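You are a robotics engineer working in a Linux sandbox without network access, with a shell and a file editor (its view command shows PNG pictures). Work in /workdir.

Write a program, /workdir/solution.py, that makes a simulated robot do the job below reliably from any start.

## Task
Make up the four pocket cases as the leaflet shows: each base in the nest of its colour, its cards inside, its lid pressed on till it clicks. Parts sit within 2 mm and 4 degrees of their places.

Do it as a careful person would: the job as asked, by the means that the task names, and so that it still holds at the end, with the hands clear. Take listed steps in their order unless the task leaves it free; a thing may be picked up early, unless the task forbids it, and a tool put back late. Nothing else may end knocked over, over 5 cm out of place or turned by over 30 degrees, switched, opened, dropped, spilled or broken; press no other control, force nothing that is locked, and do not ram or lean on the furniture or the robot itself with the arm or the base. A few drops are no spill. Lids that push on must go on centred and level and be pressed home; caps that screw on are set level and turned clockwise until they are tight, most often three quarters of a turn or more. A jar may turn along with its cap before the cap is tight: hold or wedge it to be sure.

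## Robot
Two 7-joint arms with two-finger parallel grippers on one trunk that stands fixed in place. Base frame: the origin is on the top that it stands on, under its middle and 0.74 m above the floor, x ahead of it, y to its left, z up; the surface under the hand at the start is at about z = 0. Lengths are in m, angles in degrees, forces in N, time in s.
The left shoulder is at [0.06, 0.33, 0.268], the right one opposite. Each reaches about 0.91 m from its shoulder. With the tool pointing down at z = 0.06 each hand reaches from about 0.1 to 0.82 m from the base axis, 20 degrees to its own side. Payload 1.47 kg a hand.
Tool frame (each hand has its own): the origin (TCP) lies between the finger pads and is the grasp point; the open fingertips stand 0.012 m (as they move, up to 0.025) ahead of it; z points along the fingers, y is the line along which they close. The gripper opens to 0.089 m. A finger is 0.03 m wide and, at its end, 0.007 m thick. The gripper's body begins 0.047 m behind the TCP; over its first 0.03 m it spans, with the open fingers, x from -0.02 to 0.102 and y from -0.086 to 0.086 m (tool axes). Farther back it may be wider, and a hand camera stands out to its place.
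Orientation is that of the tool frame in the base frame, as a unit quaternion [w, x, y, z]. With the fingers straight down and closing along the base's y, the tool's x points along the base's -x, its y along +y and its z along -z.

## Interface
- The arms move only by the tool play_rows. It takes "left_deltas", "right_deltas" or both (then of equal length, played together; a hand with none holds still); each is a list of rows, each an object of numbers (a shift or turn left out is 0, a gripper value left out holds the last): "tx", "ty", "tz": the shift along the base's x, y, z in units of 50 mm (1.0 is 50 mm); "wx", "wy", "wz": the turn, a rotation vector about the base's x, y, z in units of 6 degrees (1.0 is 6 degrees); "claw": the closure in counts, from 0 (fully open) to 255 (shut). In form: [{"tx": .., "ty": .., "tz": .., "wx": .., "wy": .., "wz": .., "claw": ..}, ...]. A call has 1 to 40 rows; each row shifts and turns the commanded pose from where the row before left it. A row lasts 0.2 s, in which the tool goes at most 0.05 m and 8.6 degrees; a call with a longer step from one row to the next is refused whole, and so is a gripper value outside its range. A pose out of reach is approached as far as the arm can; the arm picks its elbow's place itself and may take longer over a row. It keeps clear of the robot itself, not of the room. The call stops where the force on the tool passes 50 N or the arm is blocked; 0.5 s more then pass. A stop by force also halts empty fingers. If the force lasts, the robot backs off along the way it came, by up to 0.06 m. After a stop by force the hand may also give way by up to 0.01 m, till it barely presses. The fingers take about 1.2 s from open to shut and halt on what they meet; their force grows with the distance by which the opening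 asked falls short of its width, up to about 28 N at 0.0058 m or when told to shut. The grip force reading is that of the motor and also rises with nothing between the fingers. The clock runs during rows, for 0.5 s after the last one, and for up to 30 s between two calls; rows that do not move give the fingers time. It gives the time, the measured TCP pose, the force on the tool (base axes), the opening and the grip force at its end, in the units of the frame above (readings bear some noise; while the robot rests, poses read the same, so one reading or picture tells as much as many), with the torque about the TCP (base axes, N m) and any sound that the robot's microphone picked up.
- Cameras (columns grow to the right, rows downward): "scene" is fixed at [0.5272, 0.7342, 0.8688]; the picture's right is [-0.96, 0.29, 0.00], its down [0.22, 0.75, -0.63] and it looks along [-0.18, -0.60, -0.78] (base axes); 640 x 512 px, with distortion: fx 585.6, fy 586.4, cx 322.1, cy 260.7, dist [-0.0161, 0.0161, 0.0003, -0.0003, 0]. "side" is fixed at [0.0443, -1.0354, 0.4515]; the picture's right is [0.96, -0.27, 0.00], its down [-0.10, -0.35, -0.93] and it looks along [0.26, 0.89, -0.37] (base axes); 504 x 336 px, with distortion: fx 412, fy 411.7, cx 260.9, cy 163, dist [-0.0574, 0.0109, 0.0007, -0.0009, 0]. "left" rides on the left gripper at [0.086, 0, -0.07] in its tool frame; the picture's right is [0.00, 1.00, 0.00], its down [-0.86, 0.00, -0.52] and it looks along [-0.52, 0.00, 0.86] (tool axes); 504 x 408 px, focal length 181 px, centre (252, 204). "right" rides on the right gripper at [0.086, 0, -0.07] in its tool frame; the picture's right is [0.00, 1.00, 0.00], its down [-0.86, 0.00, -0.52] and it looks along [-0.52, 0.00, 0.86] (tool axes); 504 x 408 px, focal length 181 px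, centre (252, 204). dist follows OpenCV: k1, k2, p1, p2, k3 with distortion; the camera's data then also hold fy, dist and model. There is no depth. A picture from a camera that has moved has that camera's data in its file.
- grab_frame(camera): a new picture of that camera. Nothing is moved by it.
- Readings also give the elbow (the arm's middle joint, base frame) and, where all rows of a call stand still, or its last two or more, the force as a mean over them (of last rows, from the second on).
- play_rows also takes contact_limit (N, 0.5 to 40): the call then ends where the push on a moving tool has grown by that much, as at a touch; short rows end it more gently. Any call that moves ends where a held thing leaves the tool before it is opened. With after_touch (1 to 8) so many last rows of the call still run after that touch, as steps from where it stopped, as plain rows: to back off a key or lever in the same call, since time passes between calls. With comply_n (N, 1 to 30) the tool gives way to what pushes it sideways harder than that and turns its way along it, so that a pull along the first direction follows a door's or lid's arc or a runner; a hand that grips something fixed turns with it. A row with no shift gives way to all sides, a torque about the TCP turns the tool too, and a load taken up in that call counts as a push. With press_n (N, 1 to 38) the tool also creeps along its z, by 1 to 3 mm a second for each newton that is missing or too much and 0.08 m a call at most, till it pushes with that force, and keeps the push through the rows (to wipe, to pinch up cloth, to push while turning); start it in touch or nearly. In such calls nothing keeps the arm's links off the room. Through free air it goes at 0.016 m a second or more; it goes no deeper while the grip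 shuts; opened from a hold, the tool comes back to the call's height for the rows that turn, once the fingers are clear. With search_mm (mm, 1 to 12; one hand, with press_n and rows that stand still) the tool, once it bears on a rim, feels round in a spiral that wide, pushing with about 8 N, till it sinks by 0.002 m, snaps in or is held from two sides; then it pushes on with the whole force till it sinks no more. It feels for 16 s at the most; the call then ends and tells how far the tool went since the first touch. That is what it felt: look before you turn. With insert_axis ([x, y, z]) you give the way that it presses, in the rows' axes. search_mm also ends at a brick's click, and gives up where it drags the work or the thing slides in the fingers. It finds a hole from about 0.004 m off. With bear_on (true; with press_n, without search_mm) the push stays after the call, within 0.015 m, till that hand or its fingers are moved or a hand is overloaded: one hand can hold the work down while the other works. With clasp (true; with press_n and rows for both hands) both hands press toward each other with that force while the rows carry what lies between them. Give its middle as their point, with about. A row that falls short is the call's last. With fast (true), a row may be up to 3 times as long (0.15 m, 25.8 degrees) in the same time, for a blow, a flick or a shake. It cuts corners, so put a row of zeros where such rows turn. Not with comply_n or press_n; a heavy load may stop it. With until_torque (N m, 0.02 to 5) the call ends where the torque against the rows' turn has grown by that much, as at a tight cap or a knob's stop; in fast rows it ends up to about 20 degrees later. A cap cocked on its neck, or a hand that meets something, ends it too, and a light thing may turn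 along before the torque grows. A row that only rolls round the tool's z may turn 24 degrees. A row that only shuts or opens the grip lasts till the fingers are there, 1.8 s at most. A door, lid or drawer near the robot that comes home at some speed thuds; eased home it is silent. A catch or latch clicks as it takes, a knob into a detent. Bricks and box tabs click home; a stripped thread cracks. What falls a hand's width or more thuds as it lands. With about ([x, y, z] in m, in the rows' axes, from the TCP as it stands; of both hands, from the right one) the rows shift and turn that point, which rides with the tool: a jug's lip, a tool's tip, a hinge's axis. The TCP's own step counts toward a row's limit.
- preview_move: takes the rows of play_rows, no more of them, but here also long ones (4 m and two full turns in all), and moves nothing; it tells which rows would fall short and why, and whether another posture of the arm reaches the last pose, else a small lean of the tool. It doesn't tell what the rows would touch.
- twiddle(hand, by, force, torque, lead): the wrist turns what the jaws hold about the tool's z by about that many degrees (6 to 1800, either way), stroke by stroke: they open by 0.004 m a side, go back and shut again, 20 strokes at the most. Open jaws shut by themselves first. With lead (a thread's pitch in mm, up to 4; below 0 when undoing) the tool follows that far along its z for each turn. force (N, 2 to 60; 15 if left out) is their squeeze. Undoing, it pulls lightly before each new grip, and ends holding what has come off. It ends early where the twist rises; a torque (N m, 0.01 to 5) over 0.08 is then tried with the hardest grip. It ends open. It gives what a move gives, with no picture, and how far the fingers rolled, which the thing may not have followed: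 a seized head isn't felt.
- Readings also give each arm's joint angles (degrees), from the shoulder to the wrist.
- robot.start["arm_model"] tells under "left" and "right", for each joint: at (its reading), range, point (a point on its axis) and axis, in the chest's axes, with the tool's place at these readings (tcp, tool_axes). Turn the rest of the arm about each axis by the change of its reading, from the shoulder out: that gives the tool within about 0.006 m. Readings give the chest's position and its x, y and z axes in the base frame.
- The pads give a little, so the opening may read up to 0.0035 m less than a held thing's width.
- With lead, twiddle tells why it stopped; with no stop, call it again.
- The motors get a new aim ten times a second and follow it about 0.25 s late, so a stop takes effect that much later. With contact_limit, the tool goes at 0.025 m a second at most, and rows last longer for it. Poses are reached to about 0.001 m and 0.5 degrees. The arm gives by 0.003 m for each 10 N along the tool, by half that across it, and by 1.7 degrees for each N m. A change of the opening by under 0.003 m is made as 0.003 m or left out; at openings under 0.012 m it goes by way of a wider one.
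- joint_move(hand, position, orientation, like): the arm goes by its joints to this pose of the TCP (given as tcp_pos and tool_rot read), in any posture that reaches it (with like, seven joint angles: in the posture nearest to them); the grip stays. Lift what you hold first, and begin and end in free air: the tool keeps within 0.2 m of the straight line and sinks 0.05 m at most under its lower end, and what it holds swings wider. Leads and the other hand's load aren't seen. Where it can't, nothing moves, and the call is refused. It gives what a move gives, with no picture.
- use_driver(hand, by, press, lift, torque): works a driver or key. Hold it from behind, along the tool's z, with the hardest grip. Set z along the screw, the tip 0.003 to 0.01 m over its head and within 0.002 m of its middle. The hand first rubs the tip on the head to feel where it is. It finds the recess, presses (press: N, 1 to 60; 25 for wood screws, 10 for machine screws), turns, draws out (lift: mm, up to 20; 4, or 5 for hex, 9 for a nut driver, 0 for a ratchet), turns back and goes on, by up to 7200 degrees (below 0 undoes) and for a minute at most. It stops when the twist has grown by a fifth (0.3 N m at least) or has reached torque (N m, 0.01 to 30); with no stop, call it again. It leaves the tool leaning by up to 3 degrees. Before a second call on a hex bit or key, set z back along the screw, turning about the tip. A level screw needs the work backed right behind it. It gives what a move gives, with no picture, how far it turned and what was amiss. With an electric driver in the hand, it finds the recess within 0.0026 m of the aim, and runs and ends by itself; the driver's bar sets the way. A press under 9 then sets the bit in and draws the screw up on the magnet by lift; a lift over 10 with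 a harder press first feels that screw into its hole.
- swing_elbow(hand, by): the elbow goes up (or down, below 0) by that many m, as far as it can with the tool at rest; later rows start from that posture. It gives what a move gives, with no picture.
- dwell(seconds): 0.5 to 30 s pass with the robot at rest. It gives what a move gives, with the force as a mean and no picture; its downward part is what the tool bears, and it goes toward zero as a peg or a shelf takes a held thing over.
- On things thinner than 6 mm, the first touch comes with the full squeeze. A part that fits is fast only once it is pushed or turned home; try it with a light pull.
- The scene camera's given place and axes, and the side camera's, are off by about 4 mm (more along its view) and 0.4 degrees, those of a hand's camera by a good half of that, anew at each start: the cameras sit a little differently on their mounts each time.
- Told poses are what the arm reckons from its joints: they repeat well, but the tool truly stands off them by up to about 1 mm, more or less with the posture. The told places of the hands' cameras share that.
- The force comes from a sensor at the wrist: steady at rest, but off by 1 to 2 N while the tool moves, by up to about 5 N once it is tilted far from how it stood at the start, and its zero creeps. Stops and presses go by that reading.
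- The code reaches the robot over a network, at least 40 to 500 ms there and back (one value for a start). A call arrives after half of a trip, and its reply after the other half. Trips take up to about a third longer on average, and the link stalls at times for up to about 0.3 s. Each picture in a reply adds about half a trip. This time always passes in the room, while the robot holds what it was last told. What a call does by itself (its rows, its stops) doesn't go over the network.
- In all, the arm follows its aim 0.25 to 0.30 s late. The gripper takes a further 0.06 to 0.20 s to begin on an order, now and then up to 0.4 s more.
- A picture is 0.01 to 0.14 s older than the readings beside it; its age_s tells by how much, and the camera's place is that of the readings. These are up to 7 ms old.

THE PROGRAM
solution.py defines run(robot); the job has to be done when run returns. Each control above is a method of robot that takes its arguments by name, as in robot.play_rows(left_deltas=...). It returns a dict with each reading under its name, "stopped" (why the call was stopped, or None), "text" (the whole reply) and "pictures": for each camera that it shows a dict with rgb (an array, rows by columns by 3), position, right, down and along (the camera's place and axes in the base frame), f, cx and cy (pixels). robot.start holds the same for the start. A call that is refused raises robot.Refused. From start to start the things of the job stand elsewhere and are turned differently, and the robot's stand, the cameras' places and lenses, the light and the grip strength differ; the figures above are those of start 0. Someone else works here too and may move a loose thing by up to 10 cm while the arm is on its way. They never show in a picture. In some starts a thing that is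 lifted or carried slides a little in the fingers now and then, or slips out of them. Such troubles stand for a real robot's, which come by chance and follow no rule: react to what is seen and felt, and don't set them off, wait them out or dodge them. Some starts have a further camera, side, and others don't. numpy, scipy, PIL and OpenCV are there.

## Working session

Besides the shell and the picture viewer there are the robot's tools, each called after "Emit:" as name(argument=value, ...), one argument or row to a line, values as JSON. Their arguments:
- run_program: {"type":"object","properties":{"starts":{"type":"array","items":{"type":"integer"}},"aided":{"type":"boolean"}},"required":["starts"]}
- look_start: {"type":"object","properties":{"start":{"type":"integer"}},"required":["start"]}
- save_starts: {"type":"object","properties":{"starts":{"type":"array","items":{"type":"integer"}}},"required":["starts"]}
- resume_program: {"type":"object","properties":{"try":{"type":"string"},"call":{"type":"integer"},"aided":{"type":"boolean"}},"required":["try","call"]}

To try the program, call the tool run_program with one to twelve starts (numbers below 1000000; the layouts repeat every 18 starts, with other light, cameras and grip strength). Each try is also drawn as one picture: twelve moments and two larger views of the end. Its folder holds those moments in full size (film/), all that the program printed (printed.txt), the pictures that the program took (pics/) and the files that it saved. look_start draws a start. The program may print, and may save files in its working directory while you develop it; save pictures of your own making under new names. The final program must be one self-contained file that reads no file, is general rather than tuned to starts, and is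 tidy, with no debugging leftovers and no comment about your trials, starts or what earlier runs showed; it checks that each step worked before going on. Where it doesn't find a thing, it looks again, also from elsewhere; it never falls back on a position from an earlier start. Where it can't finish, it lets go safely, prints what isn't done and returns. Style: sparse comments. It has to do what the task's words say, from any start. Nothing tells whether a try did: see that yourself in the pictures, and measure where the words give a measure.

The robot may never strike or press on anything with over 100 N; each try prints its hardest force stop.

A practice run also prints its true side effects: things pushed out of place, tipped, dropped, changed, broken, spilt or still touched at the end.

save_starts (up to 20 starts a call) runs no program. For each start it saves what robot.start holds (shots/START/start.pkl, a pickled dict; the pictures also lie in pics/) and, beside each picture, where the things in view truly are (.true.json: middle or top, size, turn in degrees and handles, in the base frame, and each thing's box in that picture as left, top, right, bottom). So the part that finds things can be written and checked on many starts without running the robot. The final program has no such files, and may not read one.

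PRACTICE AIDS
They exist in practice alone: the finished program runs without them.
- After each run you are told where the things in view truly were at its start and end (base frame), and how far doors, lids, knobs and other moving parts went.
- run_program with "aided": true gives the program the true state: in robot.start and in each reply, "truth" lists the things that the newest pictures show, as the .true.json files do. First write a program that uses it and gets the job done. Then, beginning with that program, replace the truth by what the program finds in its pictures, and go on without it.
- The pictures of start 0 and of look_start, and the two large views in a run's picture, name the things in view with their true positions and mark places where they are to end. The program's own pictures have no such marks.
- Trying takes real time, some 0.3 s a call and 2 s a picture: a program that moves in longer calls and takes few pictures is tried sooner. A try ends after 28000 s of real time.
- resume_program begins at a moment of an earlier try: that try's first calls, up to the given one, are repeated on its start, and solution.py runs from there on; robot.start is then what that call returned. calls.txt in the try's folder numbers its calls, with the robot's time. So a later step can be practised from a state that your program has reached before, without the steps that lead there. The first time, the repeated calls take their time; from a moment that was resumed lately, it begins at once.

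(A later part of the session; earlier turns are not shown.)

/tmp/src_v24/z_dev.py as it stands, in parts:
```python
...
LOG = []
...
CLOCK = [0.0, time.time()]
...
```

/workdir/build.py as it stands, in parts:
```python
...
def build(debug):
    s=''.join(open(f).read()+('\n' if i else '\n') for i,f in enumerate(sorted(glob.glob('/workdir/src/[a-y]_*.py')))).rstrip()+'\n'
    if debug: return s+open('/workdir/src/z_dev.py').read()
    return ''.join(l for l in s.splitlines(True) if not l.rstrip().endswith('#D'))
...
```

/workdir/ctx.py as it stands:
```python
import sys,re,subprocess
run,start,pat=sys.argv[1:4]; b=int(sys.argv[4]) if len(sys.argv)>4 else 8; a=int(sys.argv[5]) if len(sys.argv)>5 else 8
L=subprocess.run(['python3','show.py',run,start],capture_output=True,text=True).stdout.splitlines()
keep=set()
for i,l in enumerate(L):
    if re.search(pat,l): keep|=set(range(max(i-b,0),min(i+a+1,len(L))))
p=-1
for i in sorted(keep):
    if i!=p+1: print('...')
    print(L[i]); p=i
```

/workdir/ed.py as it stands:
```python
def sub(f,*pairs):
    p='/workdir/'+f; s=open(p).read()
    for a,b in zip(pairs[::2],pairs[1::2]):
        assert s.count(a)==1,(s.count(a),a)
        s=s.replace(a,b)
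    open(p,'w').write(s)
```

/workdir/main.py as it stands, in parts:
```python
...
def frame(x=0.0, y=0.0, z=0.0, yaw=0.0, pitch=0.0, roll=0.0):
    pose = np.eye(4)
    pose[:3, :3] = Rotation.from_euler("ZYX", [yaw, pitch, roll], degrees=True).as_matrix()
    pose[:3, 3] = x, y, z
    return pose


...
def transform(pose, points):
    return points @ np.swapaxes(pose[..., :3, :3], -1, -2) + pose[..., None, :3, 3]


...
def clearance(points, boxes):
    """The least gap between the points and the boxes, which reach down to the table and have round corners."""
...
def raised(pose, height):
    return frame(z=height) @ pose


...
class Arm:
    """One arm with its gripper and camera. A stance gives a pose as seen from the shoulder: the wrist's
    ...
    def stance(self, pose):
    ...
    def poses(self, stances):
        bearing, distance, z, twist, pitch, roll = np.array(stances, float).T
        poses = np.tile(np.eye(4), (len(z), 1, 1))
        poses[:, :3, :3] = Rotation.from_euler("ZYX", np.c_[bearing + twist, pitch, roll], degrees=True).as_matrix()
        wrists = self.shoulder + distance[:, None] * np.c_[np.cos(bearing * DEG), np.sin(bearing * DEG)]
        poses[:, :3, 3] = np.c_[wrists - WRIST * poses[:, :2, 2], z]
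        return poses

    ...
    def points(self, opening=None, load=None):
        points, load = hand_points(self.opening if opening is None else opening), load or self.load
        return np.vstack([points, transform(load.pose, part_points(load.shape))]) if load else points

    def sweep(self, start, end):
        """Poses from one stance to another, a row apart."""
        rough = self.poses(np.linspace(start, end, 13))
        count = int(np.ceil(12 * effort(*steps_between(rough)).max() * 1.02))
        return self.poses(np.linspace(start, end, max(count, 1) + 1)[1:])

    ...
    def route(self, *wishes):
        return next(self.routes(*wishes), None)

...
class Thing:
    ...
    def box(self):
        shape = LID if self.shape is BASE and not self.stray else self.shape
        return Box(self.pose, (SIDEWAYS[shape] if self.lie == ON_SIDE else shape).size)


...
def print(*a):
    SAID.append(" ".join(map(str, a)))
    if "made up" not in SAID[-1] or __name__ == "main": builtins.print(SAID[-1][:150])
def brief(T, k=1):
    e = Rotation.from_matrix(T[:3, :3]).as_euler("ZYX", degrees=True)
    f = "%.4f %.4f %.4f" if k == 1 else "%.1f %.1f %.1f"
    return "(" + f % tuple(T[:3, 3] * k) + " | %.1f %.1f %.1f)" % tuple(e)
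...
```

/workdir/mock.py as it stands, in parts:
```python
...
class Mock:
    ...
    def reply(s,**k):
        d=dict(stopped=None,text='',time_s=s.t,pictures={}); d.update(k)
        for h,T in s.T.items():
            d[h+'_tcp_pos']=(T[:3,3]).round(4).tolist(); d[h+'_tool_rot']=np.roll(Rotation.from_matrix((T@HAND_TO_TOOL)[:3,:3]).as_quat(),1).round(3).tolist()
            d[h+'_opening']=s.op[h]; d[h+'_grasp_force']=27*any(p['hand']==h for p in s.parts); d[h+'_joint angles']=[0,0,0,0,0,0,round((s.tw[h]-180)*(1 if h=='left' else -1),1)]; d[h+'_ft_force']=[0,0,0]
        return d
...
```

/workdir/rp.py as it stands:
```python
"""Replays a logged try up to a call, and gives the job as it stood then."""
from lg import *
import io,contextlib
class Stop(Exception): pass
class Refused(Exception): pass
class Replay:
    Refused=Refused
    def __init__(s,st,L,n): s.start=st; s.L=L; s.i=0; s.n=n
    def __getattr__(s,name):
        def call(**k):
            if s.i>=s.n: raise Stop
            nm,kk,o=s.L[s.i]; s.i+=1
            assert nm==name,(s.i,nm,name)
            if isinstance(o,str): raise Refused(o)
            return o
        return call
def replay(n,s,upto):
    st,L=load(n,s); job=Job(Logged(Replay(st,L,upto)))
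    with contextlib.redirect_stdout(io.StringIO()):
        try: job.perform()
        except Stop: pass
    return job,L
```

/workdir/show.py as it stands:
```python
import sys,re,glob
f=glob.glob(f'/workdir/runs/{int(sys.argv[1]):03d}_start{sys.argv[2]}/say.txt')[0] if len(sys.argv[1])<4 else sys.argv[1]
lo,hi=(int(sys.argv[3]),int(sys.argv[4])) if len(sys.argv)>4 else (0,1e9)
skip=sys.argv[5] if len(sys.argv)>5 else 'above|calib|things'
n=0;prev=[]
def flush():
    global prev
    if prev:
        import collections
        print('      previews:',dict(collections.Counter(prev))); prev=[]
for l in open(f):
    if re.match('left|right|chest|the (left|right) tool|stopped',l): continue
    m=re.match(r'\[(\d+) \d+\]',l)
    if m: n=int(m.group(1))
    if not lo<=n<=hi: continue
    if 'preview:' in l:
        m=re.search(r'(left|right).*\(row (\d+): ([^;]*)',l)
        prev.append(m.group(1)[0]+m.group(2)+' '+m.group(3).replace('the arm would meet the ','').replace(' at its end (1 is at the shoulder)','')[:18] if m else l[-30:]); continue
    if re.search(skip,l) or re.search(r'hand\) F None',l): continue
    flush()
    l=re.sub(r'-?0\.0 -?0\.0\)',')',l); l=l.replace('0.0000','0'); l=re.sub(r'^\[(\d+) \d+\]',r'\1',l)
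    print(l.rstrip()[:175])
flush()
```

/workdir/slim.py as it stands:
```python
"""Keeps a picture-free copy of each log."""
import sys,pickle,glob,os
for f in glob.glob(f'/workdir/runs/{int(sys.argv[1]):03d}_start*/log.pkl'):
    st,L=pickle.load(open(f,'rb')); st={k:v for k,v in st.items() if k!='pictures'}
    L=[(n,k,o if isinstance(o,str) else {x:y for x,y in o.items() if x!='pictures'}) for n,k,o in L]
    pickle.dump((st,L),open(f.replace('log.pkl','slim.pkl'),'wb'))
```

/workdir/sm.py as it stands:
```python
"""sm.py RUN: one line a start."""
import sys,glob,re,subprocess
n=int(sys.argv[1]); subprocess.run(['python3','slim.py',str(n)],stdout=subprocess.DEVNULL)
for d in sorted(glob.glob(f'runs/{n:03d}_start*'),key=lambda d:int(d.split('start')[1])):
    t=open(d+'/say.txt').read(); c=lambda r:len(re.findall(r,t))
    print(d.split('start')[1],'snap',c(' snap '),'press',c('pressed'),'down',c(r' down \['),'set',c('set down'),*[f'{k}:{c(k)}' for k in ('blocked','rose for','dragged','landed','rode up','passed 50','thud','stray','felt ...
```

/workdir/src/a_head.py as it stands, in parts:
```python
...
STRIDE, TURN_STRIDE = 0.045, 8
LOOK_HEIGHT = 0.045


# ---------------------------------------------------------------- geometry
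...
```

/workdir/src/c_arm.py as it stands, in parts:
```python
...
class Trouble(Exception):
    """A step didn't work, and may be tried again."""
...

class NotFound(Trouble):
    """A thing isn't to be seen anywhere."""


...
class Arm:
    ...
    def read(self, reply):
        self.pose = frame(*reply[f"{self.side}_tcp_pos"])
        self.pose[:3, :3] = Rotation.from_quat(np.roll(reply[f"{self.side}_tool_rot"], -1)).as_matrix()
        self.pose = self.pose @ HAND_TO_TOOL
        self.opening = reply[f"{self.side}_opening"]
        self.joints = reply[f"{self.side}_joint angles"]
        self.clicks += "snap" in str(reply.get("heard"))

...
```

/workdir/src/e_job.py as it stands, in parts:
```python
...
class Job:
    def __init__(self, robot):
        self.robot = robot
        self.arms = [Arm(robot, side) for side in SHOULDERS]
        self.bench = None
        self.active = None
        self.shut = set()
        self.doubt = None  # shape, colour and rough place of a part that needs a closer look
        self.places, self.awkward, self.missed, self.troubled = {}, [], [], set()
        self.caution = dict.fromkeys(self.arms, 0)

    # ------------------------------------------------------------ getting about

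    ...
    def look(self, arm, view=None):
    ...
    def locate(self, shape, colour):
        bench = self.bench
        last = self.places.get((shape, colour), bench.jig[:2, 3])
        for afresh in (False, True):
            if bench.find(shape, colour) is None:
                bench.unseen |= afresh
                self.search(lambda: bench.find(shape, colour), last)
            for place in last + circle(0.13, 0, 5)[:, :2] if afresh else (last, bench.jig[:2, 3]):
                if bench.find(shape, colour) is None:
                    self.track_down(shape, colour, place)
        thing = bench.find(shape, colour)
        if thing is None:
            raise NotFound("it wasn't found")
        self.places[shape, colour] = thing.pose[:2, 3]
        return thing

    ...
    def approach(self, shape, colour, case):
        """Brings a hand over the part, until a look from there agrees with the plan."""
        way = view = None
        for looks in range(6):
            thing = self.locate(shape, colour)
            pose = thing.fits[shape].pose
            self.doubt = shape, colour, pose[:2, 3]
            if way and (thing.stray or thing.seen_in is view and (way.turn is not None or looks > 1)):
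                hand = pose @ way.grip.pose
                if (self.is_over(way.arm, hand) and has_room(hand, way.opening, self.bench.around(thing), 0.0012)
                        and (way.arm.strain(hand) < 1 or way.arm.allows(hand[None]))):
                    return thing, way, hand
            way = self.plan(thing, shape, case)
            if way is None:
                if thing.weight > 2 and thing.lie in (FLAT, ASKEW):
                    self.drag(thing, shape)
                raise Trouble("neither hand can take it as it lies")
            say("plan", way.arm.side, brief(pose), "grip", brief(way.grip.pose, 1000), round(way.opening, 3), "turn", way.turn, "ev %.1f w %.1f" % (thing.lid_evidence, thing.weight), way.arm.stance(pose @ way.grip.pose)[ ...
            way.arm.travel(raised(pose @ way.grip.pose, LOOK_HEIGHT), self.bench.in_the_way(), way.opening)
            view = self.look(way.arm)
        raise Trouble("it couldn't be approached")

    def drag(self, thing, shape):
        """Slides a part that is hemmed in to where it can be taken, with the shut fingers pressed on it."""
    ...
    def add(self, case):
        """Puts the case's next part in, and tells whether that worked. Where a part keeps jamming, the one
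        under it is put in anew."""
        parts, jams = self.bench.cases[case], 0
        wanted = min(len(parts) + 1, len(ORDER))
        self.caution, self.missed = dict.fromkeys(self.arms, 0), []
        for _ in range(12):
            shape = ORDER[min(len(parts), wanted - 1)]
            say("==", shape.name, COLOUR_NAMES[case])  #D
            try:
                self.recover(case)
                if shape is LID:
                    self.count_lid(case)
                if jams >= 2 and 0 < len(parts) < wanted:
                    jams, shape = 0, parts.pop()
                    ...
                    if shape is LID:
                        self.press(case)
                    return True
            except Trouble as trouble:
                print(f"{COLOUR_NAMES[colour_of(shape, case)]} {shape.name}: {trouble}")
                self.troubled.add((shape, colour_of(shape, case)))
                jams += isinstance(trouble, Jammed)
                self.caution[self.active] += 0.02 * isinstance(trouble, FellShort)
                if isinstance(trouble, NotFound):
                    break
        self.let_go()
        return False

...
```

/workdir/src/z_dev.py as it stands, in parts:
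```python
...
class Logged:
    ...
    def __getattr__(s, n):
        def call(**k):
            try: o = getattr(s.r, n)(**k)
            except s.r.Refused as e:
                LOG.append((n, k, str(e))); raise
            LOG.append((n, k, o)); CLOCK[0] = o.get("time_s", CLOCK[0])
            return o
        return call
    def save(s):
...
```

```bash
cd /workdir; cat > p.py <<'EOF'
from ed import sub
sub('src/c_arm.py','''class NotFound(Trouble):
    """A thing isn't to be seen anywhere."""
''','''class Hopeless(Trouble):
    """There is no use in trying the step again at once."""
''','''        self.clicks += "snap"''','''        self.clock = reply["time_s"]
        self.clicks += "snap"''')
sub('src/a_head.py','LOOK_HEIGHT = 0.045\n','LOOK_HEIGHT = 0.045\nPATIENCE = 400  # seconds spent on one part before turning to the next\n')
sub('src/e_job.py','raise NotFound("it wasn\'t found")','raise Hopeless("it wasn\'t found")',
'isinstance(trouble, NotFound)','isinstance(trouble, Hopeless)',
'''        for looks in range(6):
            thing = self.locate(shape, colour)
''','''        for looks in range(6):
            if self.active.clock > self.deadline:
                raise Hopeless("it is taking too long")
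            thing = self.locate(shape, colour)
''',
'''            view = self.look(way.arm)
        raise Trouble("it couldn't be approached")''','''            view = self.look(way.arm)
            if thing not in self.bench.things:
                self.missed.append(pose @ way.grip.pose)
        raise Trouble("it couldn't be approached")''',
'''        self.caution = dict.fromkeys(self.arms, 0)

''','''        self.caution, self.deadline = dict.fromkeys(self.arms, 0), np.inf

''',
'''        self.caution, self.missed = dict.fromkeys(self.arms, 0), []
''','''        self.caution, self.missed, self.deadline = dict.fromkeys(self.arms, 0), [], self.active.clock + PATIENCE
''')
sub('src/z_dev.py','''            LOG.append((n, k, o)); CLOCK[0] = o.get("time_s", CLOCK[0])
''','''            LOG.append((n, k, o)); CLOCK[0] = o.get("time_s", CLOCK[0])
            if CLOCK[0] > 1700: raise RuntimeError("dev time limit")
''')
EOF
python3 p.py; python3 build.py; grep -n "NotFound" solution.py; grep -n "time_s" mock.py | head -3; python3 -c "import dev"; (OMP_NUM_THREADS=1 timeout -s INT 500 python3 mock.py 3 8 2>&1 | grep -E "^layout|Error|Trace" | cut -c1-200) & OMP_NUM_THREADS=1 timeout -s INT 500 python3 mock.py 11 13 2>&1 | grep -E "^layout|Error|Trace" | cut -c1-200; wait
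```

```text
33:        d=dict(stopped=None,text='',time_s=s.t,pictures={}); d.update(k)
layout 11 bad [] hits 0 calls 282 est 439s robot 322s cpu 38s looks 0 relocs 4
layout 13 bad [] hits 0 calls 240 est 375s robot 270s cpu 33s looks 3 relocs 1
layout 3 bad [] hits 0 calls 254 est 401s robot 303s cpu 34s looks 1 relocs 2
layout 8 bad [] hits 0 calls 275 est 431s robot 325s cpu 39s looks 4 relocs 3
```

Emit:
run_program(
  starts=[293959,938222,301502,294301,15644,862707,255841,481652,329879,214969,903470,459591],
)

```text
start 293959: the program ran to its end; ended at 513 s after 348 calls; force stops 0; side effects: none; picture: runs/032_start293959/film.png
truly, at the start (base frame, m): red pocket case base middle [0.27, -0.186, 0.009], turned -88.0 degrees; white card pack middle [0.576, 0.298, 0.011], turned -142.0 degrees; blue pocket case base middle [0.144, 0.209, 0.009], turned -138.0 degrees; yellow card pack middle [0.398, -0.279, 0.011], turned -71.0 degrees; green pocket case base middle [0.437, 0.221, 0.009], turned -171.0 degrees; pink card pack middle [0.131, -0.194, 0.011], turned -146.0 degrees; black pocket case base middle [0.401, -0.13, 0.009], turned -101.0 degrees; teal card pack middle [0.312, 0.256, 0.011], turned -168.0 degrees; red pocket case lid middle [0.202, -0.418, 0.013], turned 136.0 degrees; blue pocket case lid middle [0.403, 0.417, 0.013], turned -161.0 degrees; green pocket case lid middle [0.132, 0.458, 0.013], turned 36.0 degrees; black pocket case lid middle [0.405, -0.444, 0.013], turned -43.0 degrees; leaflet middle [0.633, -0.04, 0.133], turned -86.0 degrees
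truly, at the end (base frame, m): red pocket case base middle [0.417, 0.103, 0.018], turned -90.0 degrees; white card pack middle [0.418, 0.103, 0.025], turned -90.0 degrees; blue pocket case base middle [0.417, -0.002, 0.018], turned -90.0 degrees; yellow card pack middle [0.417, -0.002, 0.025], turned -90.0 degrees; green pocket case base middle [0.293, 0.102, 0.018], turned 90.0 degrees; pink card pack middle [0.294, 0.101, 0.025], turned -90.0 degrees; black pocket case base middle [0.293, -0.002, 0.018], turned -90.0 degrees; teal card pack middle [0.293, -0.001, 0.025], turned -90.0 degrees; red pocket case lid middle [0.417, 0.103, 0.027], turned -90.0 degrees; blue pocket case lid middle [0.417, -0.002, 0.027], turned 90.0 degrees; green pocket case lid middle [0.293, 0.102, 0.027], turned -90.0 degrees; black pocket case lid middle [0.293, -0.002, 0.027], turned 90.0 degrees
pink card pack: it has shifted in the fingers
red lid: it slipped out of the fingers
blue lid: it has shifted in the fingers

start 938222: the program ran to its end; ended at 619 s after 361 calls; force stops 0; side effects: none; picture: runs/032_start938222/film.png
truly, at the start (base frame, m): red pocket case base middle [0.12, -0.096, 0.009], turned 96.0 degrees; white card pack middle [0.433, 0.445, 0.011], turned 169.0 degrees; blue pocket case base middle [0.215, 0.34, 0.009], turned 41.0 degrees; yellow card pack middle [0.356, -0.223, 0.011], turned 35.0 degrees; green pocket case base middle [0.362, 0.295, 0.009], turned -88.0 degrees; pink card pack middle [0.163, -0.198, 0.011], turned -98.0 degrees; black pocket case base middle [0.286, -0.088, 0.009], turned 18.0 degrees; teal card pack middle [0.019, 0.459, 0.011], turned -1.0 degrees; red pocket case lid middle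 [0.227, -0.338, 0.013], turned -133.0 degrees; blue pocket case lid middle [0.409, 0.554, 0.013], turned -91.0 degrees; green pocket case lid middle [0.21, 0.529, 0.013], turned 9.0 degrees; black pocket case lid middle [0.384, -0.392, 0.013], turned -37.0 degrees; leaflet middle [0.588, 0.078, 0.133], turned -95.0 degrees
truly, at the end (base frame, m): red pocket case base middle [0.367, 0.153, 0.018], turned 90.0 degrees; white card pack middle [0.367, 0.153, 0.025], turned -90.0 degrees; blue pocket case base middle [0.367, 0.048, 0.018], turned -90.0 degrees; yellow card pack middle [0.368, 0.047, 0.025], turned -90.0 degrees; green pocket case base middle [0.243, 0.151, 0.018], turned -90.0 degrees; pink card pack middle [0.243, 0.151, 0.025], turned -90.0 degrees; black pocket case base middle [0.243, 0.048, 0.018], turned 90.0 degrees; teal card pack middle [0.243, 0.049, 0.025], turned -90.0 degrees; red pocket case lid middle [0.367, 0.153, 0.027], turned -90.0 degrees; blue pocket case lid middle [0.367, 0.048, 0.027], turned -90.0 degrees; green pocket case lid middle [0.243, 0.151, 0.027], turned -90.0 degrees; black pocket case lid middle [0.243, 0.048, 0.027], turned 90.0 degrees
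green base: it didn't go in

start 301502: the program ran to its end; ended at 540 s after 318 calls; force stops 0; side effects: none; picture: runs/032_start301502/film.png
truly, at the start (base frame, m): red pocket case base middle [0.114, -0.072, 0.009], turned -3.0 degrees; white card pack middle [0.372, 0.347, 0.011], turned -94.0 degrees; blue pocket case base middle [0.215, 0.229, 0.009], turned 88.0 degrees; yellow card pack middle [0.311, -0.297, 0.011], turned -111.0 degrees; green pocket case base middle [0.42, 0.225, 0.009], turned -122.0 degrees; pink card pack middle [0.215, -0.184, 0.011], turned 99.0 degrees; black pocket case base middle [0.407, -0.174, 0.009], turned -36.0 degrees; teal card pack middle [0.268, 0.352, 0.011], turned -159.0 degrees; red pocket case lid middle [0.22, -0.427, 0.013], turned -26.0 degrees; blue pocket case lid middle [0.346, 0.495, 0.013], turned 136.0 degrees; green pocket case lid middle [0.109, 0.448, 0.013], turned 122.0 degrees; black pocket case lid middle [0.374, -0.469, 0.013], turned 103.0 degrees; leaflet middle [0.609, 0.06, 0.133], turned -90.0 degrees
truly, at the end (base frame, m): red pocket case base middle [0.367, 0.103, 0.018], turned -90.0 degrees; white card pack middle [0.367, 0.102, 0.025], turned -90.0 degrees; blue pocket case base middle [0.367, -0.002, 0.018], turned 90.0 degrees; green pocket case base middle [0.243, 0.102, 0.018], turned -90.0 degrees; black pocket case base middle [0.243, -0.001, 0.018], turned 90.0 degrees; teal card pack middle [0.243, -0.002, 0.025], turned -90.0 degrees; red pocket case lid middle [0.367, 0.103, 0.027], turned 90.0 degrees; blue pocket case lid middle [0.367, -0.002, 0.027], turned 90.0 degrees; green pocket case lid middle [0.243, 0.102, 0.027],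 turned 90.0 degrees; black pocket case lid middle [0.243, -0.001, 0.027], turned -90.0 degrees
yellow card pack: the fingers didn't shut on it

start 294301: the program ran to its end; ended at 494 s after 324 calls; force stops 0; side effects: none; picture: runs/032_start294301/film.png
truly, at the start (base frame, m): red pocket case base middle [0.27, -0.186, 0.009], turned -88.0 degrees; white card pack middle [0.576, 0.298, 0.011], turned -142.0 degrees; blue pocket case base middle [0.144, 0.209, 0.009], turned -138.0 degrees; yellow card pack middle [0.398, -0.279, 0.011], turned -71.0 degrees; green pocket case base middle [0.437, 0.221, 0.009], turned -171.0 degrees; pink card pack middle [0.131, -0.194, 0.011], turned -146.0 degrees; black pocket case base middle [0.401, -0.13, 0.009], turned -101.0 degrees; teal card pack middle [0.312, 0.256, 0.011], turned -168.0 degrees; red pocket case lid middle [0.202, -0.418, 0.013], turned 136.0 degrees; blue pocket case lid middle [0.403, 0.417, 0.013], turned -161.0 degrees; green pocket case lid middle [0.132, 0.458, 0.013], turned 36.0 degrees; black pocket case lid middle [0.405, -0.444, 0.013], turned -43.0 degrees; leaflet middle [0.633, -0.04, 0.133], turned -86.0 degrees
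truly, at the end (base frame, m): red pocket case base middle [0.417, 0.103, 0.018], turned -90.0 degrees; white card pack middle [0.417, 0.103, 0.025], turned -90.0 degrees; blue pocket case base middle [0.418, -0.002, 0.018], turned -90.0 degrees; yellow card pack middle [0.418, -0.002, 0.025], turned -90.0 degrees; green pocket case base middle [0.293, 0.102, 0.018], turned 90.0 degrees; black pocket case base middle [0.293, -0.001, 0.018], turned -90.0 degrees; teal card pack middle [0.293, -0.002, 0.025], turned -90.0 degrees; red pocket case lid middle [0.417, 0.103, 0.027], turned -90.0 degrees; blue pocket case lid middle [0.418, -0.002, 0.027], turned 90.0 degrees; green pocket case lid middle [0.293, 0.102, 0.027], turned -90.0 degrees; black pocket case lid middle [0.293, -0.001, 0.027], turned 90.0 degrees
teal card pack: the fingers didn't shut on it

start 15644: the program ran to its end; ended at 486 s after 290 calls; force stops 0; side effects: none; picture: runs/032_start15644/film.png
truly, at the start (base frame, m): red pocket case base middle [0.114, -0.072, 0.009], turned -3.0 degrees; white card pack middle [0.372, 0.347, 0.011], turned -94.0 degrees; blue pocket case base middle [0.215, 0.229, 0.009], turned 88.0 degrees; yellow card pack middle [0.311, -0.297, 0.011], turned -111.0 degrees; green pocket case base middle [0.42, 0.225, 0.009], turned -122.0 degrees; pink card pack middle [0.215, -0.184, 0.011], turned 99.0 degrees; black pocket case base middle [0.407, -0.174, 0.009], turned -36.0 degrees; teal card pack middle [0.268, 0.352, 0.011], turned -159.0 degrees; red pocket case lid middle [0.22, -0.427, 0.013], turned -26.0 degrees; blue pocket case lid middle [0.346, 0.495, 0.013], turned 136.0 degrees; green pocket case lid middle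 [0.109, 0.448, 0.013], turned 122.0 degrees; black pocket case lid middle [0.374, -0.469, 0.013], turned 103.0 degrees; leaflet middle [0.609, 0.06, 0.133], turned -90.0 degrees
truly, at the end (base frame, m): red pocket case base middle [0.367, 0.103, 0.018], turned -90.0 degrees; white card pack middle [0.368, 0.102, 0.025], turned -90.0 degrees; blue pocket case base middle [0.367, -0.002, 0.018], turned 90.0 degrees; yellow card pack middle [0.367, -0.003, 0.025], turned -90.0 degrees; green pocket case base middle [0.243, 0.102, 0.018], turned -90.0 degrees; pink card pack middle [0.243, 0.101, 0.025], turned -90.0 degrees; black pocket case base middle [0.244, -0.001, 0.018], turned 90.0 degrees; teal card pack middle [0.244, -0.002, 0.025], turned -90.0 degrees; red pocket case lid middle [0.367, 0.103, 0.027], turned 90.0 degrees; blue pocket case lid middle [0.367, -0.002, 0.027], turned 90.0 degrees; green pocket case lid middle [0.243, 0.102, 0.027], turned 90.0 degrees; black pocket case lid middle [0.244, -0.001, 0.027], turned -90.0 degrees

start 862707: the program ran to its end; ended at 545 s after 317 calls; force stops 0; side effects: none; picture: runs/032_start862707/film.png
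truly, at the start (base frame, m): red pocket case base middle [0.326, -0.176, 0.009], turned -88.0 degrees; white card pack middle [0.334, 0.583, 0.011], turned 10.0 degrees; blue pocket case base middle [0.274, 0.344, 0.009], turned 23.0 degrees; yellow card pack middle [0.067, -0.204, 0.011], turned 97.0 degrees; green pocket case base middle [0.429, 0.344, 0.009], turned -108.0 degrees; pink card pack middle [0.277, -0.282, 0.011], turned 165.0 degrees; black pocket case base middle [0.433, -0.055, 0.009], turned -80.0 degrees; teal card pack middle [0.175, 0.412, 0.011], turned 10.0 degrees; red pocket case lid middle [0.148, 0.058, 0.013], turned 22.0 degrees; blue pocket case lid middle [0.461, 0.637, 0.013], turned -107.0 degrees; green pocket case lid middle [0.194, 0.656, 0.013], turned 15.0 degrees; black pocket case lid middle [0.458, -0.196, 0.013], turned 118.0 degrees; leaflet middle [0.639, 0.071, 0.133], turned -92.0 degrees
truly, at the end (base frame, m): red pocket case base middle [0.417, 0.202, 0.018], turned -90.0 degrees; white card pack middle [0.418, 0.202, 0.025], turned -90.0 degrees; blue pocket case base middle [0.417, 0.098, 0.018], turned -90.0 degrees; green pocket case base middle [0.293, 0.202, 0.018], turned -90.0 degrees; pink card pack middle [0.294, 0.202, 0.025], turned -90.0 degrees; black pocket case base middle [0.293, 0.099, 0.018], turned -90.0 degrees; teal card pack middle [0.293, 0.098, 0.025], turned -90.0 degrees; red pocket case lid middle [0.417, 0.202, 0.027], turned 90.0 degrees; blue pocket case lid middle [0.417, 0.098, 0.027], turned -90.0 degrees; green pocket case lid middle [0.293, 0.202, 0.027], turned -90.0 degrees; black pocket case lid middle [0.293, 0.099, 0.027], turned 90.0 degrees

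start 255841: the program ran to its end; ended at 732 s after 412 calls; force stops 0; side effects: none; picture: runs/032_start255841/film.png
truly, at the start (base frame, m): red pocket case base middle [0.136, -0.009, 0.009], turned -155.0 degrees; white card pack middle [0.484, 0.509, 0.011], turned -71.0 degrees; blue pocket case base middle [0.26, 0.392, 0.009], turned 150.0 degrees; yellow card pack middle [0.358, -0.048, 0.011], turned -135.0 degrees; green pocket case base middle [0.403, 0.415, 0.009], turned -97.0 degrees; pink card pack middle [0.253, -0.101, 0.011], turned -23.0 degrees; black pocket case base middle [0.371, -0.173, 0.009], turned 4.0 degrees; teal card pack middle [0.118, 0.441, 0.011], turned -100.0 degrees; red pocket case lid middle [0.06, -0.14, 0.013], turned 124.0 degrees; blue pocket case lid middle [0.266, 0.519, 0.013], turned -108.0 degrees; green pocket case lid middle [0.16, 0.66, 0.013], turned -90.0 degrees; black pocket case lid middle [0.097, 0.12, 0.013], turned 161.0 degrees; leaflet middle [0.589, 0.215, 0.133], turned -93.0 degrees
truly, at the end (base frame, m): red pocket case base middle [0.367, 0.252, 0.018], turned -90.0 degrees; white card pack middle [0.367, 0.252, 0.025], turned -90.0 degrees; blue pocket case base middle [0.367, 0.148, 0.018], turned 90.0 degrees; yellow card pack middle [0.367, 0.148, 0.025], turned -90.0 degrees; green pocket case base middle [0.243, 0.252, 0.018], turned -90.0 degrees; pink card pack middle [0.243, 0.252, 0.025], turned -90.0 degrees; black pocket case base middle [0.243, 0.149, 0.018], turned 90.0 degrees; teal card pack middle [0.243, 0.149, 0.025], turned -90.0 degrees; red pocket case lid middle [0.367, 0.252, 0.027], turned -90.0 degrees; blue pocket case lid middle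 [0.367, 0.148, 0.027], turned -90.0 degrees; green pocket case lid middle [0.243, 0.252, 0.027], turned 90.0 degrees; black pocket case lid middle [0.243, 0.149, 0.027], turned 90.0 degrees
pink card pack: there is no way there for the right arm
pink card pack: there is no way there for the right arm
pink card pack: there is no way there for the right arm
pink card pack: there is no way there for the right arm
pink card pack: there is no way there for the right arm
pink card pack: there is no way there for the right arm
pink card pack: there is no way there for the right arm

start 481652: the program ran to its end; ended at 643 s after 360 calls; force stops 0; side effects: none; picture: runs/032_start481652/film.png
truly, at the start (base frame, m): red pocket case base middle [0.12, -0.096, 0.009], turned 96.0 degrees; white card pack middle [0.433, 0.445, 0.011], turned 169.0 degrees; blue pocket case base middle [0.215, 0.34, 0.009], turned 41.0 degrees; yellow card pack middle [0.356, -0.223, 0.011], turned 35.0 degrees; green pocket case base middle [0.362, 0.295, 0.009], turned -87.0 degrees; pink card pack middle [0.163, -0.198, 0.011], turned -98.0 degrees; black pocket case base middle [0.286, -0.088, 0.009], turned 18.0 degrees; teal card pack middle [0.019, 0.459, 0.011], turned -1.0 degrees; red pocket case lid middle [0.227, -0.338, 0.013], turned -133.0 degrees; blue pocket case lid middle [0.409, 0.554, 0.013], turned -91.0 degrees; green pocket case lid middle [0.21, 0.529, 0.013], turned 9.0 degrees; black pocket case lid middle [0.385, -0.392, 0.013], turned -37.0 degrees; leaflet middle [0.588, 0.078, 0.133], turned -95.0 degrees
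truly, at the end (base frame, m): red pocket case base middle [0.367, 0.152, 0.018], turned 90.0 degrees; white card pack middle [0.367, 0.152, 0.025], turned -90.0 degrees; blue pocket case base middle [0.367, 0.048, 0.018], turned -90.0 degrees; yellow card pack middle [0.368, 0.048, 0.025], turned -90.0 degrees; green pocket case base middle [0.243, 0.152, 0.018], turned -90.0 degrees; pink card pack middle [0.244, 0.151, 0.025], turned -90.0 degrees; black pocket case base middle [0.243, 0.049, 0.018], turned 90.0 degrees; red pocket case lid middle [0.367, 0.152, 0.027], turned -90.0 degrees; blue pocket case lid middle [0.367, 0.048, 0.027], turned -90.0 degrees; green pocket case lid middle [0.243, 0.152, 0.027], turned -90.0 degrees; black pocket case lid middle [0.243, 0.049, 0.027], turned 90.0 degrees
black base: it slipped out of the fingers

start 329879: the program ran to its end; ended at 718 s after 393 calls; force stops 0; side effects: none; picture: runs/032_start329879/film.png
truly, at the start (base frame, m): red pocket case base middle [0.112, -0.009, 0.009], turned -176.0 degrees; white card pack middle [0.45, 0.399, 0.011], turned 75.0 degrees; blue pocket case base middle [0.187, 0.248, 0.009], turned 171.0 degrees; yellow card pack middle [0.319, -0.259, 0.011], turned -103.0 degrees; green pocket case base middle [0.36, 0.229, 0.009], turned 75.0 degrees; pink card pack middle [0.036, -0.204, 0.011], turned 57.0 degrees; black pocket case base middle [0.309, -0.156, 0.009], turned -180.0 degrees; teal card pack middle [0.188, 0.372, 0.011], turned -114.0 degrees; red pocket case lid middle [0.205, -0.367, 0.013], turned 24.0 degrees; blue pocket case lid middle [0.421, 0.537, 0.013], turned -22.0 degrees; green pocket case lid middle [0.234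, 0.511, 0.013], turned -173.0 degrees; black pocket case lid middle [0.341, -0.424, 0.013], turned -6.0 degrees; leaflet middle [0.59, 0.071, 0.133], turned -86.0 degrees
truly, at the end (base frame, m): red pocket case base middle [0.367, 0.102, 0.018], turned -90.0 degrees; white card pack middle [0.367, 0.103, 0.025], turned -90.0 degrees; blue pocket case base middle [0.367, -0.002, 0.018], turned -90.0 degrees; yellow card pack middle [0.367, -0.002, 0.025], turned -90.0 degrees; green pocket case base middle [0.243, 0.102, 0.018], turned 90.0 degrees; pink card pack middle [0.244, 0.102, 0.025], turned -90.0 degrees; black pocket case base middle [0.243, -0.002, 0.018], turned -90.0 degrees; teal card pack middle [0.243, -0.001, 0.025], turned -90.0 degrees; red pocket case lid middle [0.367, 0.102, 0.027], turned 90.0 degrees; blue pocket case lid middle [0.367, -0.002, 0.027], turned -90.0 degrees; green pocket case lid middle [0.243, 0.102, 0.027], turned 90.0 degrees; black pocket case lid middle [0.243, -0.002, 0.027], turned 90.0 degrees
red base: the fingers didn't shut on it

start 214969: the program ran to its end; ended at 570 s after 322 calls; force stops 0; side effects: none; picture: runs/032_start214969/film.png
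truly, at the start (base frame, m): red pocket case base middle [0.472, -0.391, 0.009], turned 121.0 degrees; white card pack middle [0.289, 0.125, 0.011], turned 112.0 degrees; blue pocket case base middle [0.191, -0.186, 0.009], turned 124.0 degrees; yellow card pack middle [0.769, -0.263, 0.011], turned 138.0 degrees; green pocket case base middle [0.327, 0.003, 0.009], turned 149.0 degrees; pink card pack middle [0.371, -0.501, 0.011], turned -134.0 degrees; black pocket case base middle [0.61, -0.333, 0.009], turned 61.0 degrees; teal card pack middle [0.18, 0.023, 0.011], turned -24.0 degrees; red pocket case lid middle [0.516, -0.55, 0.013], turned 163.0 degrees; blue pocket case lid middle [0.163, 0.194, 0.013], turned -1.0 degrees; green pocket case lid middle [0.0, 0.125, 0.013], turned 131.0 degrees; black pocket case lid middle [0.724, -0.466, 0.013], turned 40.0 degrees; leaflet middle [0.616, 0.0, 0.133], turned -41.0 degrees
truly, at the end (base frame, m): red pocket case base middle [0.435, -0.128, 0.018], turned 135.0 degrees; white card pack middle [0.436, -0.128, 0.025], turned -45.0 degrees; blue pocket case base middle [0.509, -0.202, 0.018], turned 135.0 degrees; yellow card pack middle [0.509, -0.202, 0.025], turned -45.0 degrees; green pocket case base middle [0.348, -0.216, 0.018], turned 135.0 degrees; pink card pack middle [0.348, -0.216, 0.025], turned -45.0 degrees; black pocket case base middle [0.421, -0.289, 0.018], turned 135.0 degrees; teal card pack middle [0.422, -0.289, 0.025], turned -45.0 degrees; red pocket case lid middle [0.435, -0.128, 0.027], turned 135.0 degrees; blue pocket case lid middle [0.509, -0.202, 0.027], turned -45.0 degrees; green pocket case lid middle [0.348, -0.216, 0.027], turned 135.0 degrees; black pocket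 case lid middle [0.421, -0.289, 0.027], turned 135.0 degrees; leaflet middle [0.616, 0.0, 0.133], turned -41.0 degrees
green base: the fingers met something
green base: it didn't go in

start 903470: the program ran to its end; ended at 613 s after 364 calls; force stops 0; side effects: none; picture: runs/032_start903470/film.png
truly, at the start (base frame, m): red pocket case base middle [0.2, -0.324, 0.009], turned -27.0 degrees; white card pack middle [0.459, 0.192, 0.011], turned -53.0 degrees; blue pocket case base middle [0.258, 0.064, 0.009], turned 97.0 degrees; yellow card pack middle [0.48, -0.436, 0.011], turned -22.0 degrees; green pocket case base middle [0.392, 0.071, 0.009], turned 112.0 degrees; pink card pack middle [0.145, -0.463, 0.011], turned -156.0 degrees; black pocket case base middle [0.326, -0.374, 0.009], turned -145.0 degrees; teal card pack middle [0.095, 0.035, 0.011], turned -174.0 degrees; red pocket case lid middle [0.283, -0.54, 0.013], turned 135.0 degrees; blue pocket case lid middle [0.393, 0.34, 0.013], turned -41.0 degrees; green pocket case lid middle [0.225, 0.237, 0.013], turned -18.0 degrees; black pocket case lid middle [0.581, -0.544, 0.013], turned -98.0 degrees; leaflet middle [0.62, -0.136, 0.133], turned -100.0 degrees
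truly, at the end (base frame, m): red pocket case base middle [0.417, -0.098, 0.018], turned -90.0 degrees; white card pack middle [0.418, -0.098, 0.025], turned -90.0 degrees; blue pocket case base middle [0.417, -0.202, 0.018], turned 90.0 degrees; yellow card pack middle [0.417, -0.202, 0.025], turned -90.0 degrees; green pocket case base middle [0.293, -0.098, 0.018], turned 90.0 degrees; pink card pack middle [0.293, -0.097, 0.025], turned -90.0 degrees; black pocket case base middle [0.293, -0.202, 0.018], turned -90.0 degrees; red pocket case lid middle [0.417, -0.098, 0.027], turned -90.0 degrees; blue pocket case lid middle [0.417, -0.202, 0.027], turned -90.0 degrees; green pocket case lid middle [0.293, -0.098, 0.027], turned -90.0 degrees; black pocket case lid middle [0.293, -0.202, 0.027], turned -90.0 degrees
teal card pack: it slipped out of the fingers
yellow card pack: it has shifted in the fingers

start 459591: the program ran to its end; ended at 576 s after 328 calls; force stops 0; side effects: none; picture: runs/032_start459591/film.png
truly, at the start (base frame, m): red pocket case base middle [0.096, -0.217, 0.009], turned -78.0 degrees; white card pack middle [0.406, 0.257, 0.011], turned -82.0 degrees; blue pocket case base middle [0.169, 0.087, 0.009], turned -90.0 degrees; yellow card pack middle [0.457, -0.26, 0.011], turned 2.0 degrees; green pocket case base middle [0.411, 0.144, 0.009], turned 29.0 degrees; pink card pack middle [0.252, -0.384, 0.011], turned -178.0 degrees; black pocket case base middle [0.232, -0.245, 0.009], turned -169.0 degrees; teal card pack middle [0.193, 0.24, 0.011], turned -78.0 degrees; red pocket case lid middle [0.174, -0.548, 0.013], turned 104.0 degrees; blue pocket case lid middle [0.443, 0.407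, 0.013], turned 26.0 degrees; green pocket case lid middle [0.187, 0.383, 0.013], turned 31.0 degrees; black pocket case lid middle [0.53, -0.462, 0.013], turned 173.0 degrees; leaflet middle [0.646, -0.092, 0.133], turned -87.0 degrees
truly, at the end (base frame, m): red pocket case base middle [0.417, 0.002, 0.018], turned -90.0 degrees; white card pack middle [0.417, 0.002, 0.025], turned -90.0 degrees; blue pocket case base middle [0.418, -0.102, 0.018], turned -90.0 degrees; yellow card pack middle [0.418, -0.102, 0.025], turned -90.0 degrees; green pocket case base middle [0.293, 0.002, 0.018], turned -90.0 degrees; black pocket case base middle [0.293, -0.101, 0.018], turned -90.0 degrees; teal card pack middle [0.293, -0.101, 0.025], turned -90.0 degrees; red pocket case lid middle [0.417, 0.002, 0.027], turned -90.0 degrees; blue pocket case lid middle [0.418, -0.102, 0.027], turned -90.0 degrees; green pocket case lid middle [0.293, 0.002, 0.027], turned -90.0 degrees; black pocket case lid middle [0.293, -0.101, 0.027], turned -90.0 degrees
```

```bash
cd /workdir; cp -r src /tmp/src_v25; python3 sm.py 32 >/dev/null 2>&1; python3 ctx.py 32 255841 "no way" 7 4 | cut -c1-170 | head -60
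```

```text
...
105 plan right (0.3699 -0.1712 -0.0001 | -86.8 ) grip (0.0 0.0 29.3 | 180.0 ) 0.075 turn 0 ev -0.7 w 1.8 [27.13  0.35 66.12]
113   in hand 0.0547 (-0.1 -0.2 -0.3 | 0.1 -0.2 0.1) sup 0.69 sc 0.63
115   hover jig (0.2 0.3 -0.1 | -0.0 ) part (-0.1 -0.1 -0.2 | -0.0 -0.1 0.0) [0.74 0.66]
117   down [0. 0.] (-0.1 0.0 -1.0 | 0.3 )
122 == card pack green
123 plan right (0.2542 -0.1011 0 | 66.7 ) grip (0.0 0.0 37.1 | 180.0 ) 0.066 turn 0 ev 0.0 w 2.0 [ 49.69   0.3  196.97]
129   in hand 0.0500 (0.3 -0.0 -0.5 | -0.0 ) sup 0.96 sc 0.79
pink card pack: there is no way there for the right arm
129 == card pack green
133   set down (0.2400 -0.0904 0.0002 | 59.9 )
137 plan right (0.2401 -0.0904 0.0001 | 59.9 ) grip (0.0 0.0 37.1 | 180.0 ) 0.066 turn 0 ev 0.0 w 5.2 [ 53.06   0.3  186.83]
139   print 0.092
143   in hand 0.0500 (-0.3 -0.1 -0.3 | -0.0 0.0 -0.1) sup 0.92 sc 0.76
pink card pack: there is no way there for the right arm
143 == card pack green
147   set down (0.2403 -0.0899 0.0002 | 59.8 0.0 -0.1)
151 plan right (0.2403 -0.0901 0.0001 | 59.9 ) grip (0.0 0.0 37.1 | 180.0 ) 0.066 turn 0 ev 0.0 w 5.3 [ 53.07   0.3  186.79]
153   print 0.092
157   in hand 0.0500 (-0.4 -0.1 -0.1 | -0.1 0.0 -0.1) sup 0.85 sc 0.76
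pink card pack: there is no way there for the right arm
157 == card pack green
161   set down (0.2400 -0.0898 0.0002 | 59.8 0.0 -0.1)
165 plan right (0.2401 -0.0900 0.0002 | 59.8 ) grip (0.0 0.0 37.1 | 180.0 ) 0.066 turn 0 ev 0.0 w 5.3 [ 53.11   0.3  186.67]
167   print 0.092
171   in hand 0.0500 (0.1 -0.1 -0.5 | -0.0 0.0 -0.1) sup 0.88 sc 0.78
pink card pack: there is no way there for the right arm
171 == card pack green
175   set down (0.2403 -0.0896 0.0001 | 60.0 -0.2 0.0)
179 plan right (0.2400 -0.0896 0.0002 | 59.8 ) grip (0.0 0.0 37.1 | 180.0 ) 0.066 turn 0 ev 0.0 w 5.0 [ 53.17   0.3  186.66]
181   print 0.088
185   in hand 0.0500 (0.0 -0.1 -0.1 | -0.1 0.2 -0.2) sup 0.85 sc 0.80
pink card pack: there is no way there for the right arm
185 == card pack green
189   set down (0.2399 -0.0903 0.0003 | 59.9 0.2 -0.1)
193 plan right (0.2399 -0.0898 0.0002 | 59.9 ) grip (0.0 0.0 37.1 | 180.0 ) 0.066 turn 0 ev 0.0 w 5.1 [ 53.18   0.3  186.68]
195   print 0.090
199   in hand 0.0500 (-0.8 -0.1 -0.2 | -0.0 0.2 -0.2) sup 0.92 sc 0.77
pink card pack: there is no way there for the right arm
199 == card pack green
203   set down (0.2400 -0.0899 0 | 60.0 0.1 -0.1)
207 plan right (0.2400 -0.0899 0.0002 | 59.8 ) grip (11.0 0.0 37.1 | 180.0 ) 0.066 turn 0 ev 0.0 w 5.0 [ 53.38   0.31 186.42]
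209   print 0.081
213   in hand 0.0500 (-0.3 -0.0 -0.0 | -0.0 0.1 -0.2) sup 0.92 sc 0.74
pink card pack: there is no way there for the right arm
213 == card pack green
217   set down (0.2403 -0.0894 -0 | 59.9 0.0 -0.1)
224 plan left (0.2403 -0.0893 0.0001 | 59.8 ) grip (0.0 0.0 37.1 | 180.0 ) 0.066 turn 0 ev 0.0 w 5.0 [-66.73   0.46 306.53]
227   rose for the joint move 0.1604 [-60.5, -3.7, 126.4, 126.1, 4.5, 51.9, 123.5]
```

```bash
cd /workdir; cat > q.py <<'EOF'
from rp import *
import main
got=[]
orig=Arm.travel
def travel(s,goal,boxes,opening=None):
    try: return orig(s,goal,boxes,opening)
    except FellShort:
        got.append((s,s.aim,goal,s.points(),boxes,s.joints)); raise Stop
Arm.travel=travel
job,L=replay(32,255841,135)
arm,aim,goal,pts,boxes,j=got[0]
print(brief(aim),brief(goal),arm.stance(aim).round(3),arm.stance(goal).round(3),arm.across(np.array([aim,goal])))
tall=[b for b in boxes if b.size[2]>.06]
print('clear',clearance(transform(np.array([aim,goal]),pts),tall))
for dz in (0,.003,.0055,.01): print(dz,[arm.route(aim,frame(dx,dy,dz)@goal,pts,boxes) is not None for dx,dy in((0,0),(.001,0),(-.001,0),(0,.001),(0,-.001))])
first,last=arm.stance(aim),arm.stance(goal)
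margin=min(0.012, clearance(transform(np.array([aim, goal]), pts), tall).min() - 0.002)
bx=[box if box.size[2] > 0.06 else box._replace(pose=raised(box.pose, 0.016 - margin)) for box in boxes]
across=arm.across(np.array([aim,goal])); berth,cramped=min(.19,*across)-.003,across<.21
for level,distance in itertools.product((.08,.105),(None,.3,.42)):
    keys=np.array([first,first,last,last]); keys[1:3,1]=distance or np.clip(keys[1:3,1],.26,np.where(cramped,.46,1)); keys[1:3,2]=np.maximum(keys[1:3,2],level)
    keys[::3,2]=np.maximum(keys[::3,2],np.where(cramped,min(level,.08),level)); keys=[first,*keys,last]
    legs=[arm.sweep(a,b) if np.any(a!=b) else np.zeros((0,4,4)) for a,b in zip(keys,keys[1:])]
    mid=np.concatenate([arm.poses(keys[1:2]),*legs[1:-1]])
    c=np.array([clearance(transform(mid,pts),[b]).min() for b in bx])
    print(level,distance,round(arm.across(mid).min(),4),round(berth,4),c.min().round(4),c.argmin(),round(margin,4))
EOF
OMP_NUM_THREADS=1 python3 q.py 2>&1 | tail -14
```

```text
(0.2525 -0.1012 0.0373 | -113.0 -0.0 -0.0) (0.2411 0.2521 0.0766 | -179.9 -0.0 0.0) [ 49.922   0.299   0.037 197.088  -0.001  -0.   ] [ 72.724   0.61    0.077 107.327  -0.003   0.048] [0.47222268 0.19706812]
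clear [0.11784879 0.08439452]
0 [False, False, False, False, False]
0.003 [False, False, False, False, False]
0.0055 [True, True, True, True, True]
0.01 [True, True, True, True, True]
0.08 None 0.1971 0.187 0.0114 12 0.012
0.08 0.3 0.1971 0.187 0.0114 12 0.012
0.08 0.42 0.1971 0.187 0.0114 12 0.012
0.105 None 0.1971 0.187 0.0114 12 0.012
0.105 0.3 0.1971 0.187 0.0114 12 0.012
0.105 0.42 0.1971 0.187 0.0114 12 0.012
```

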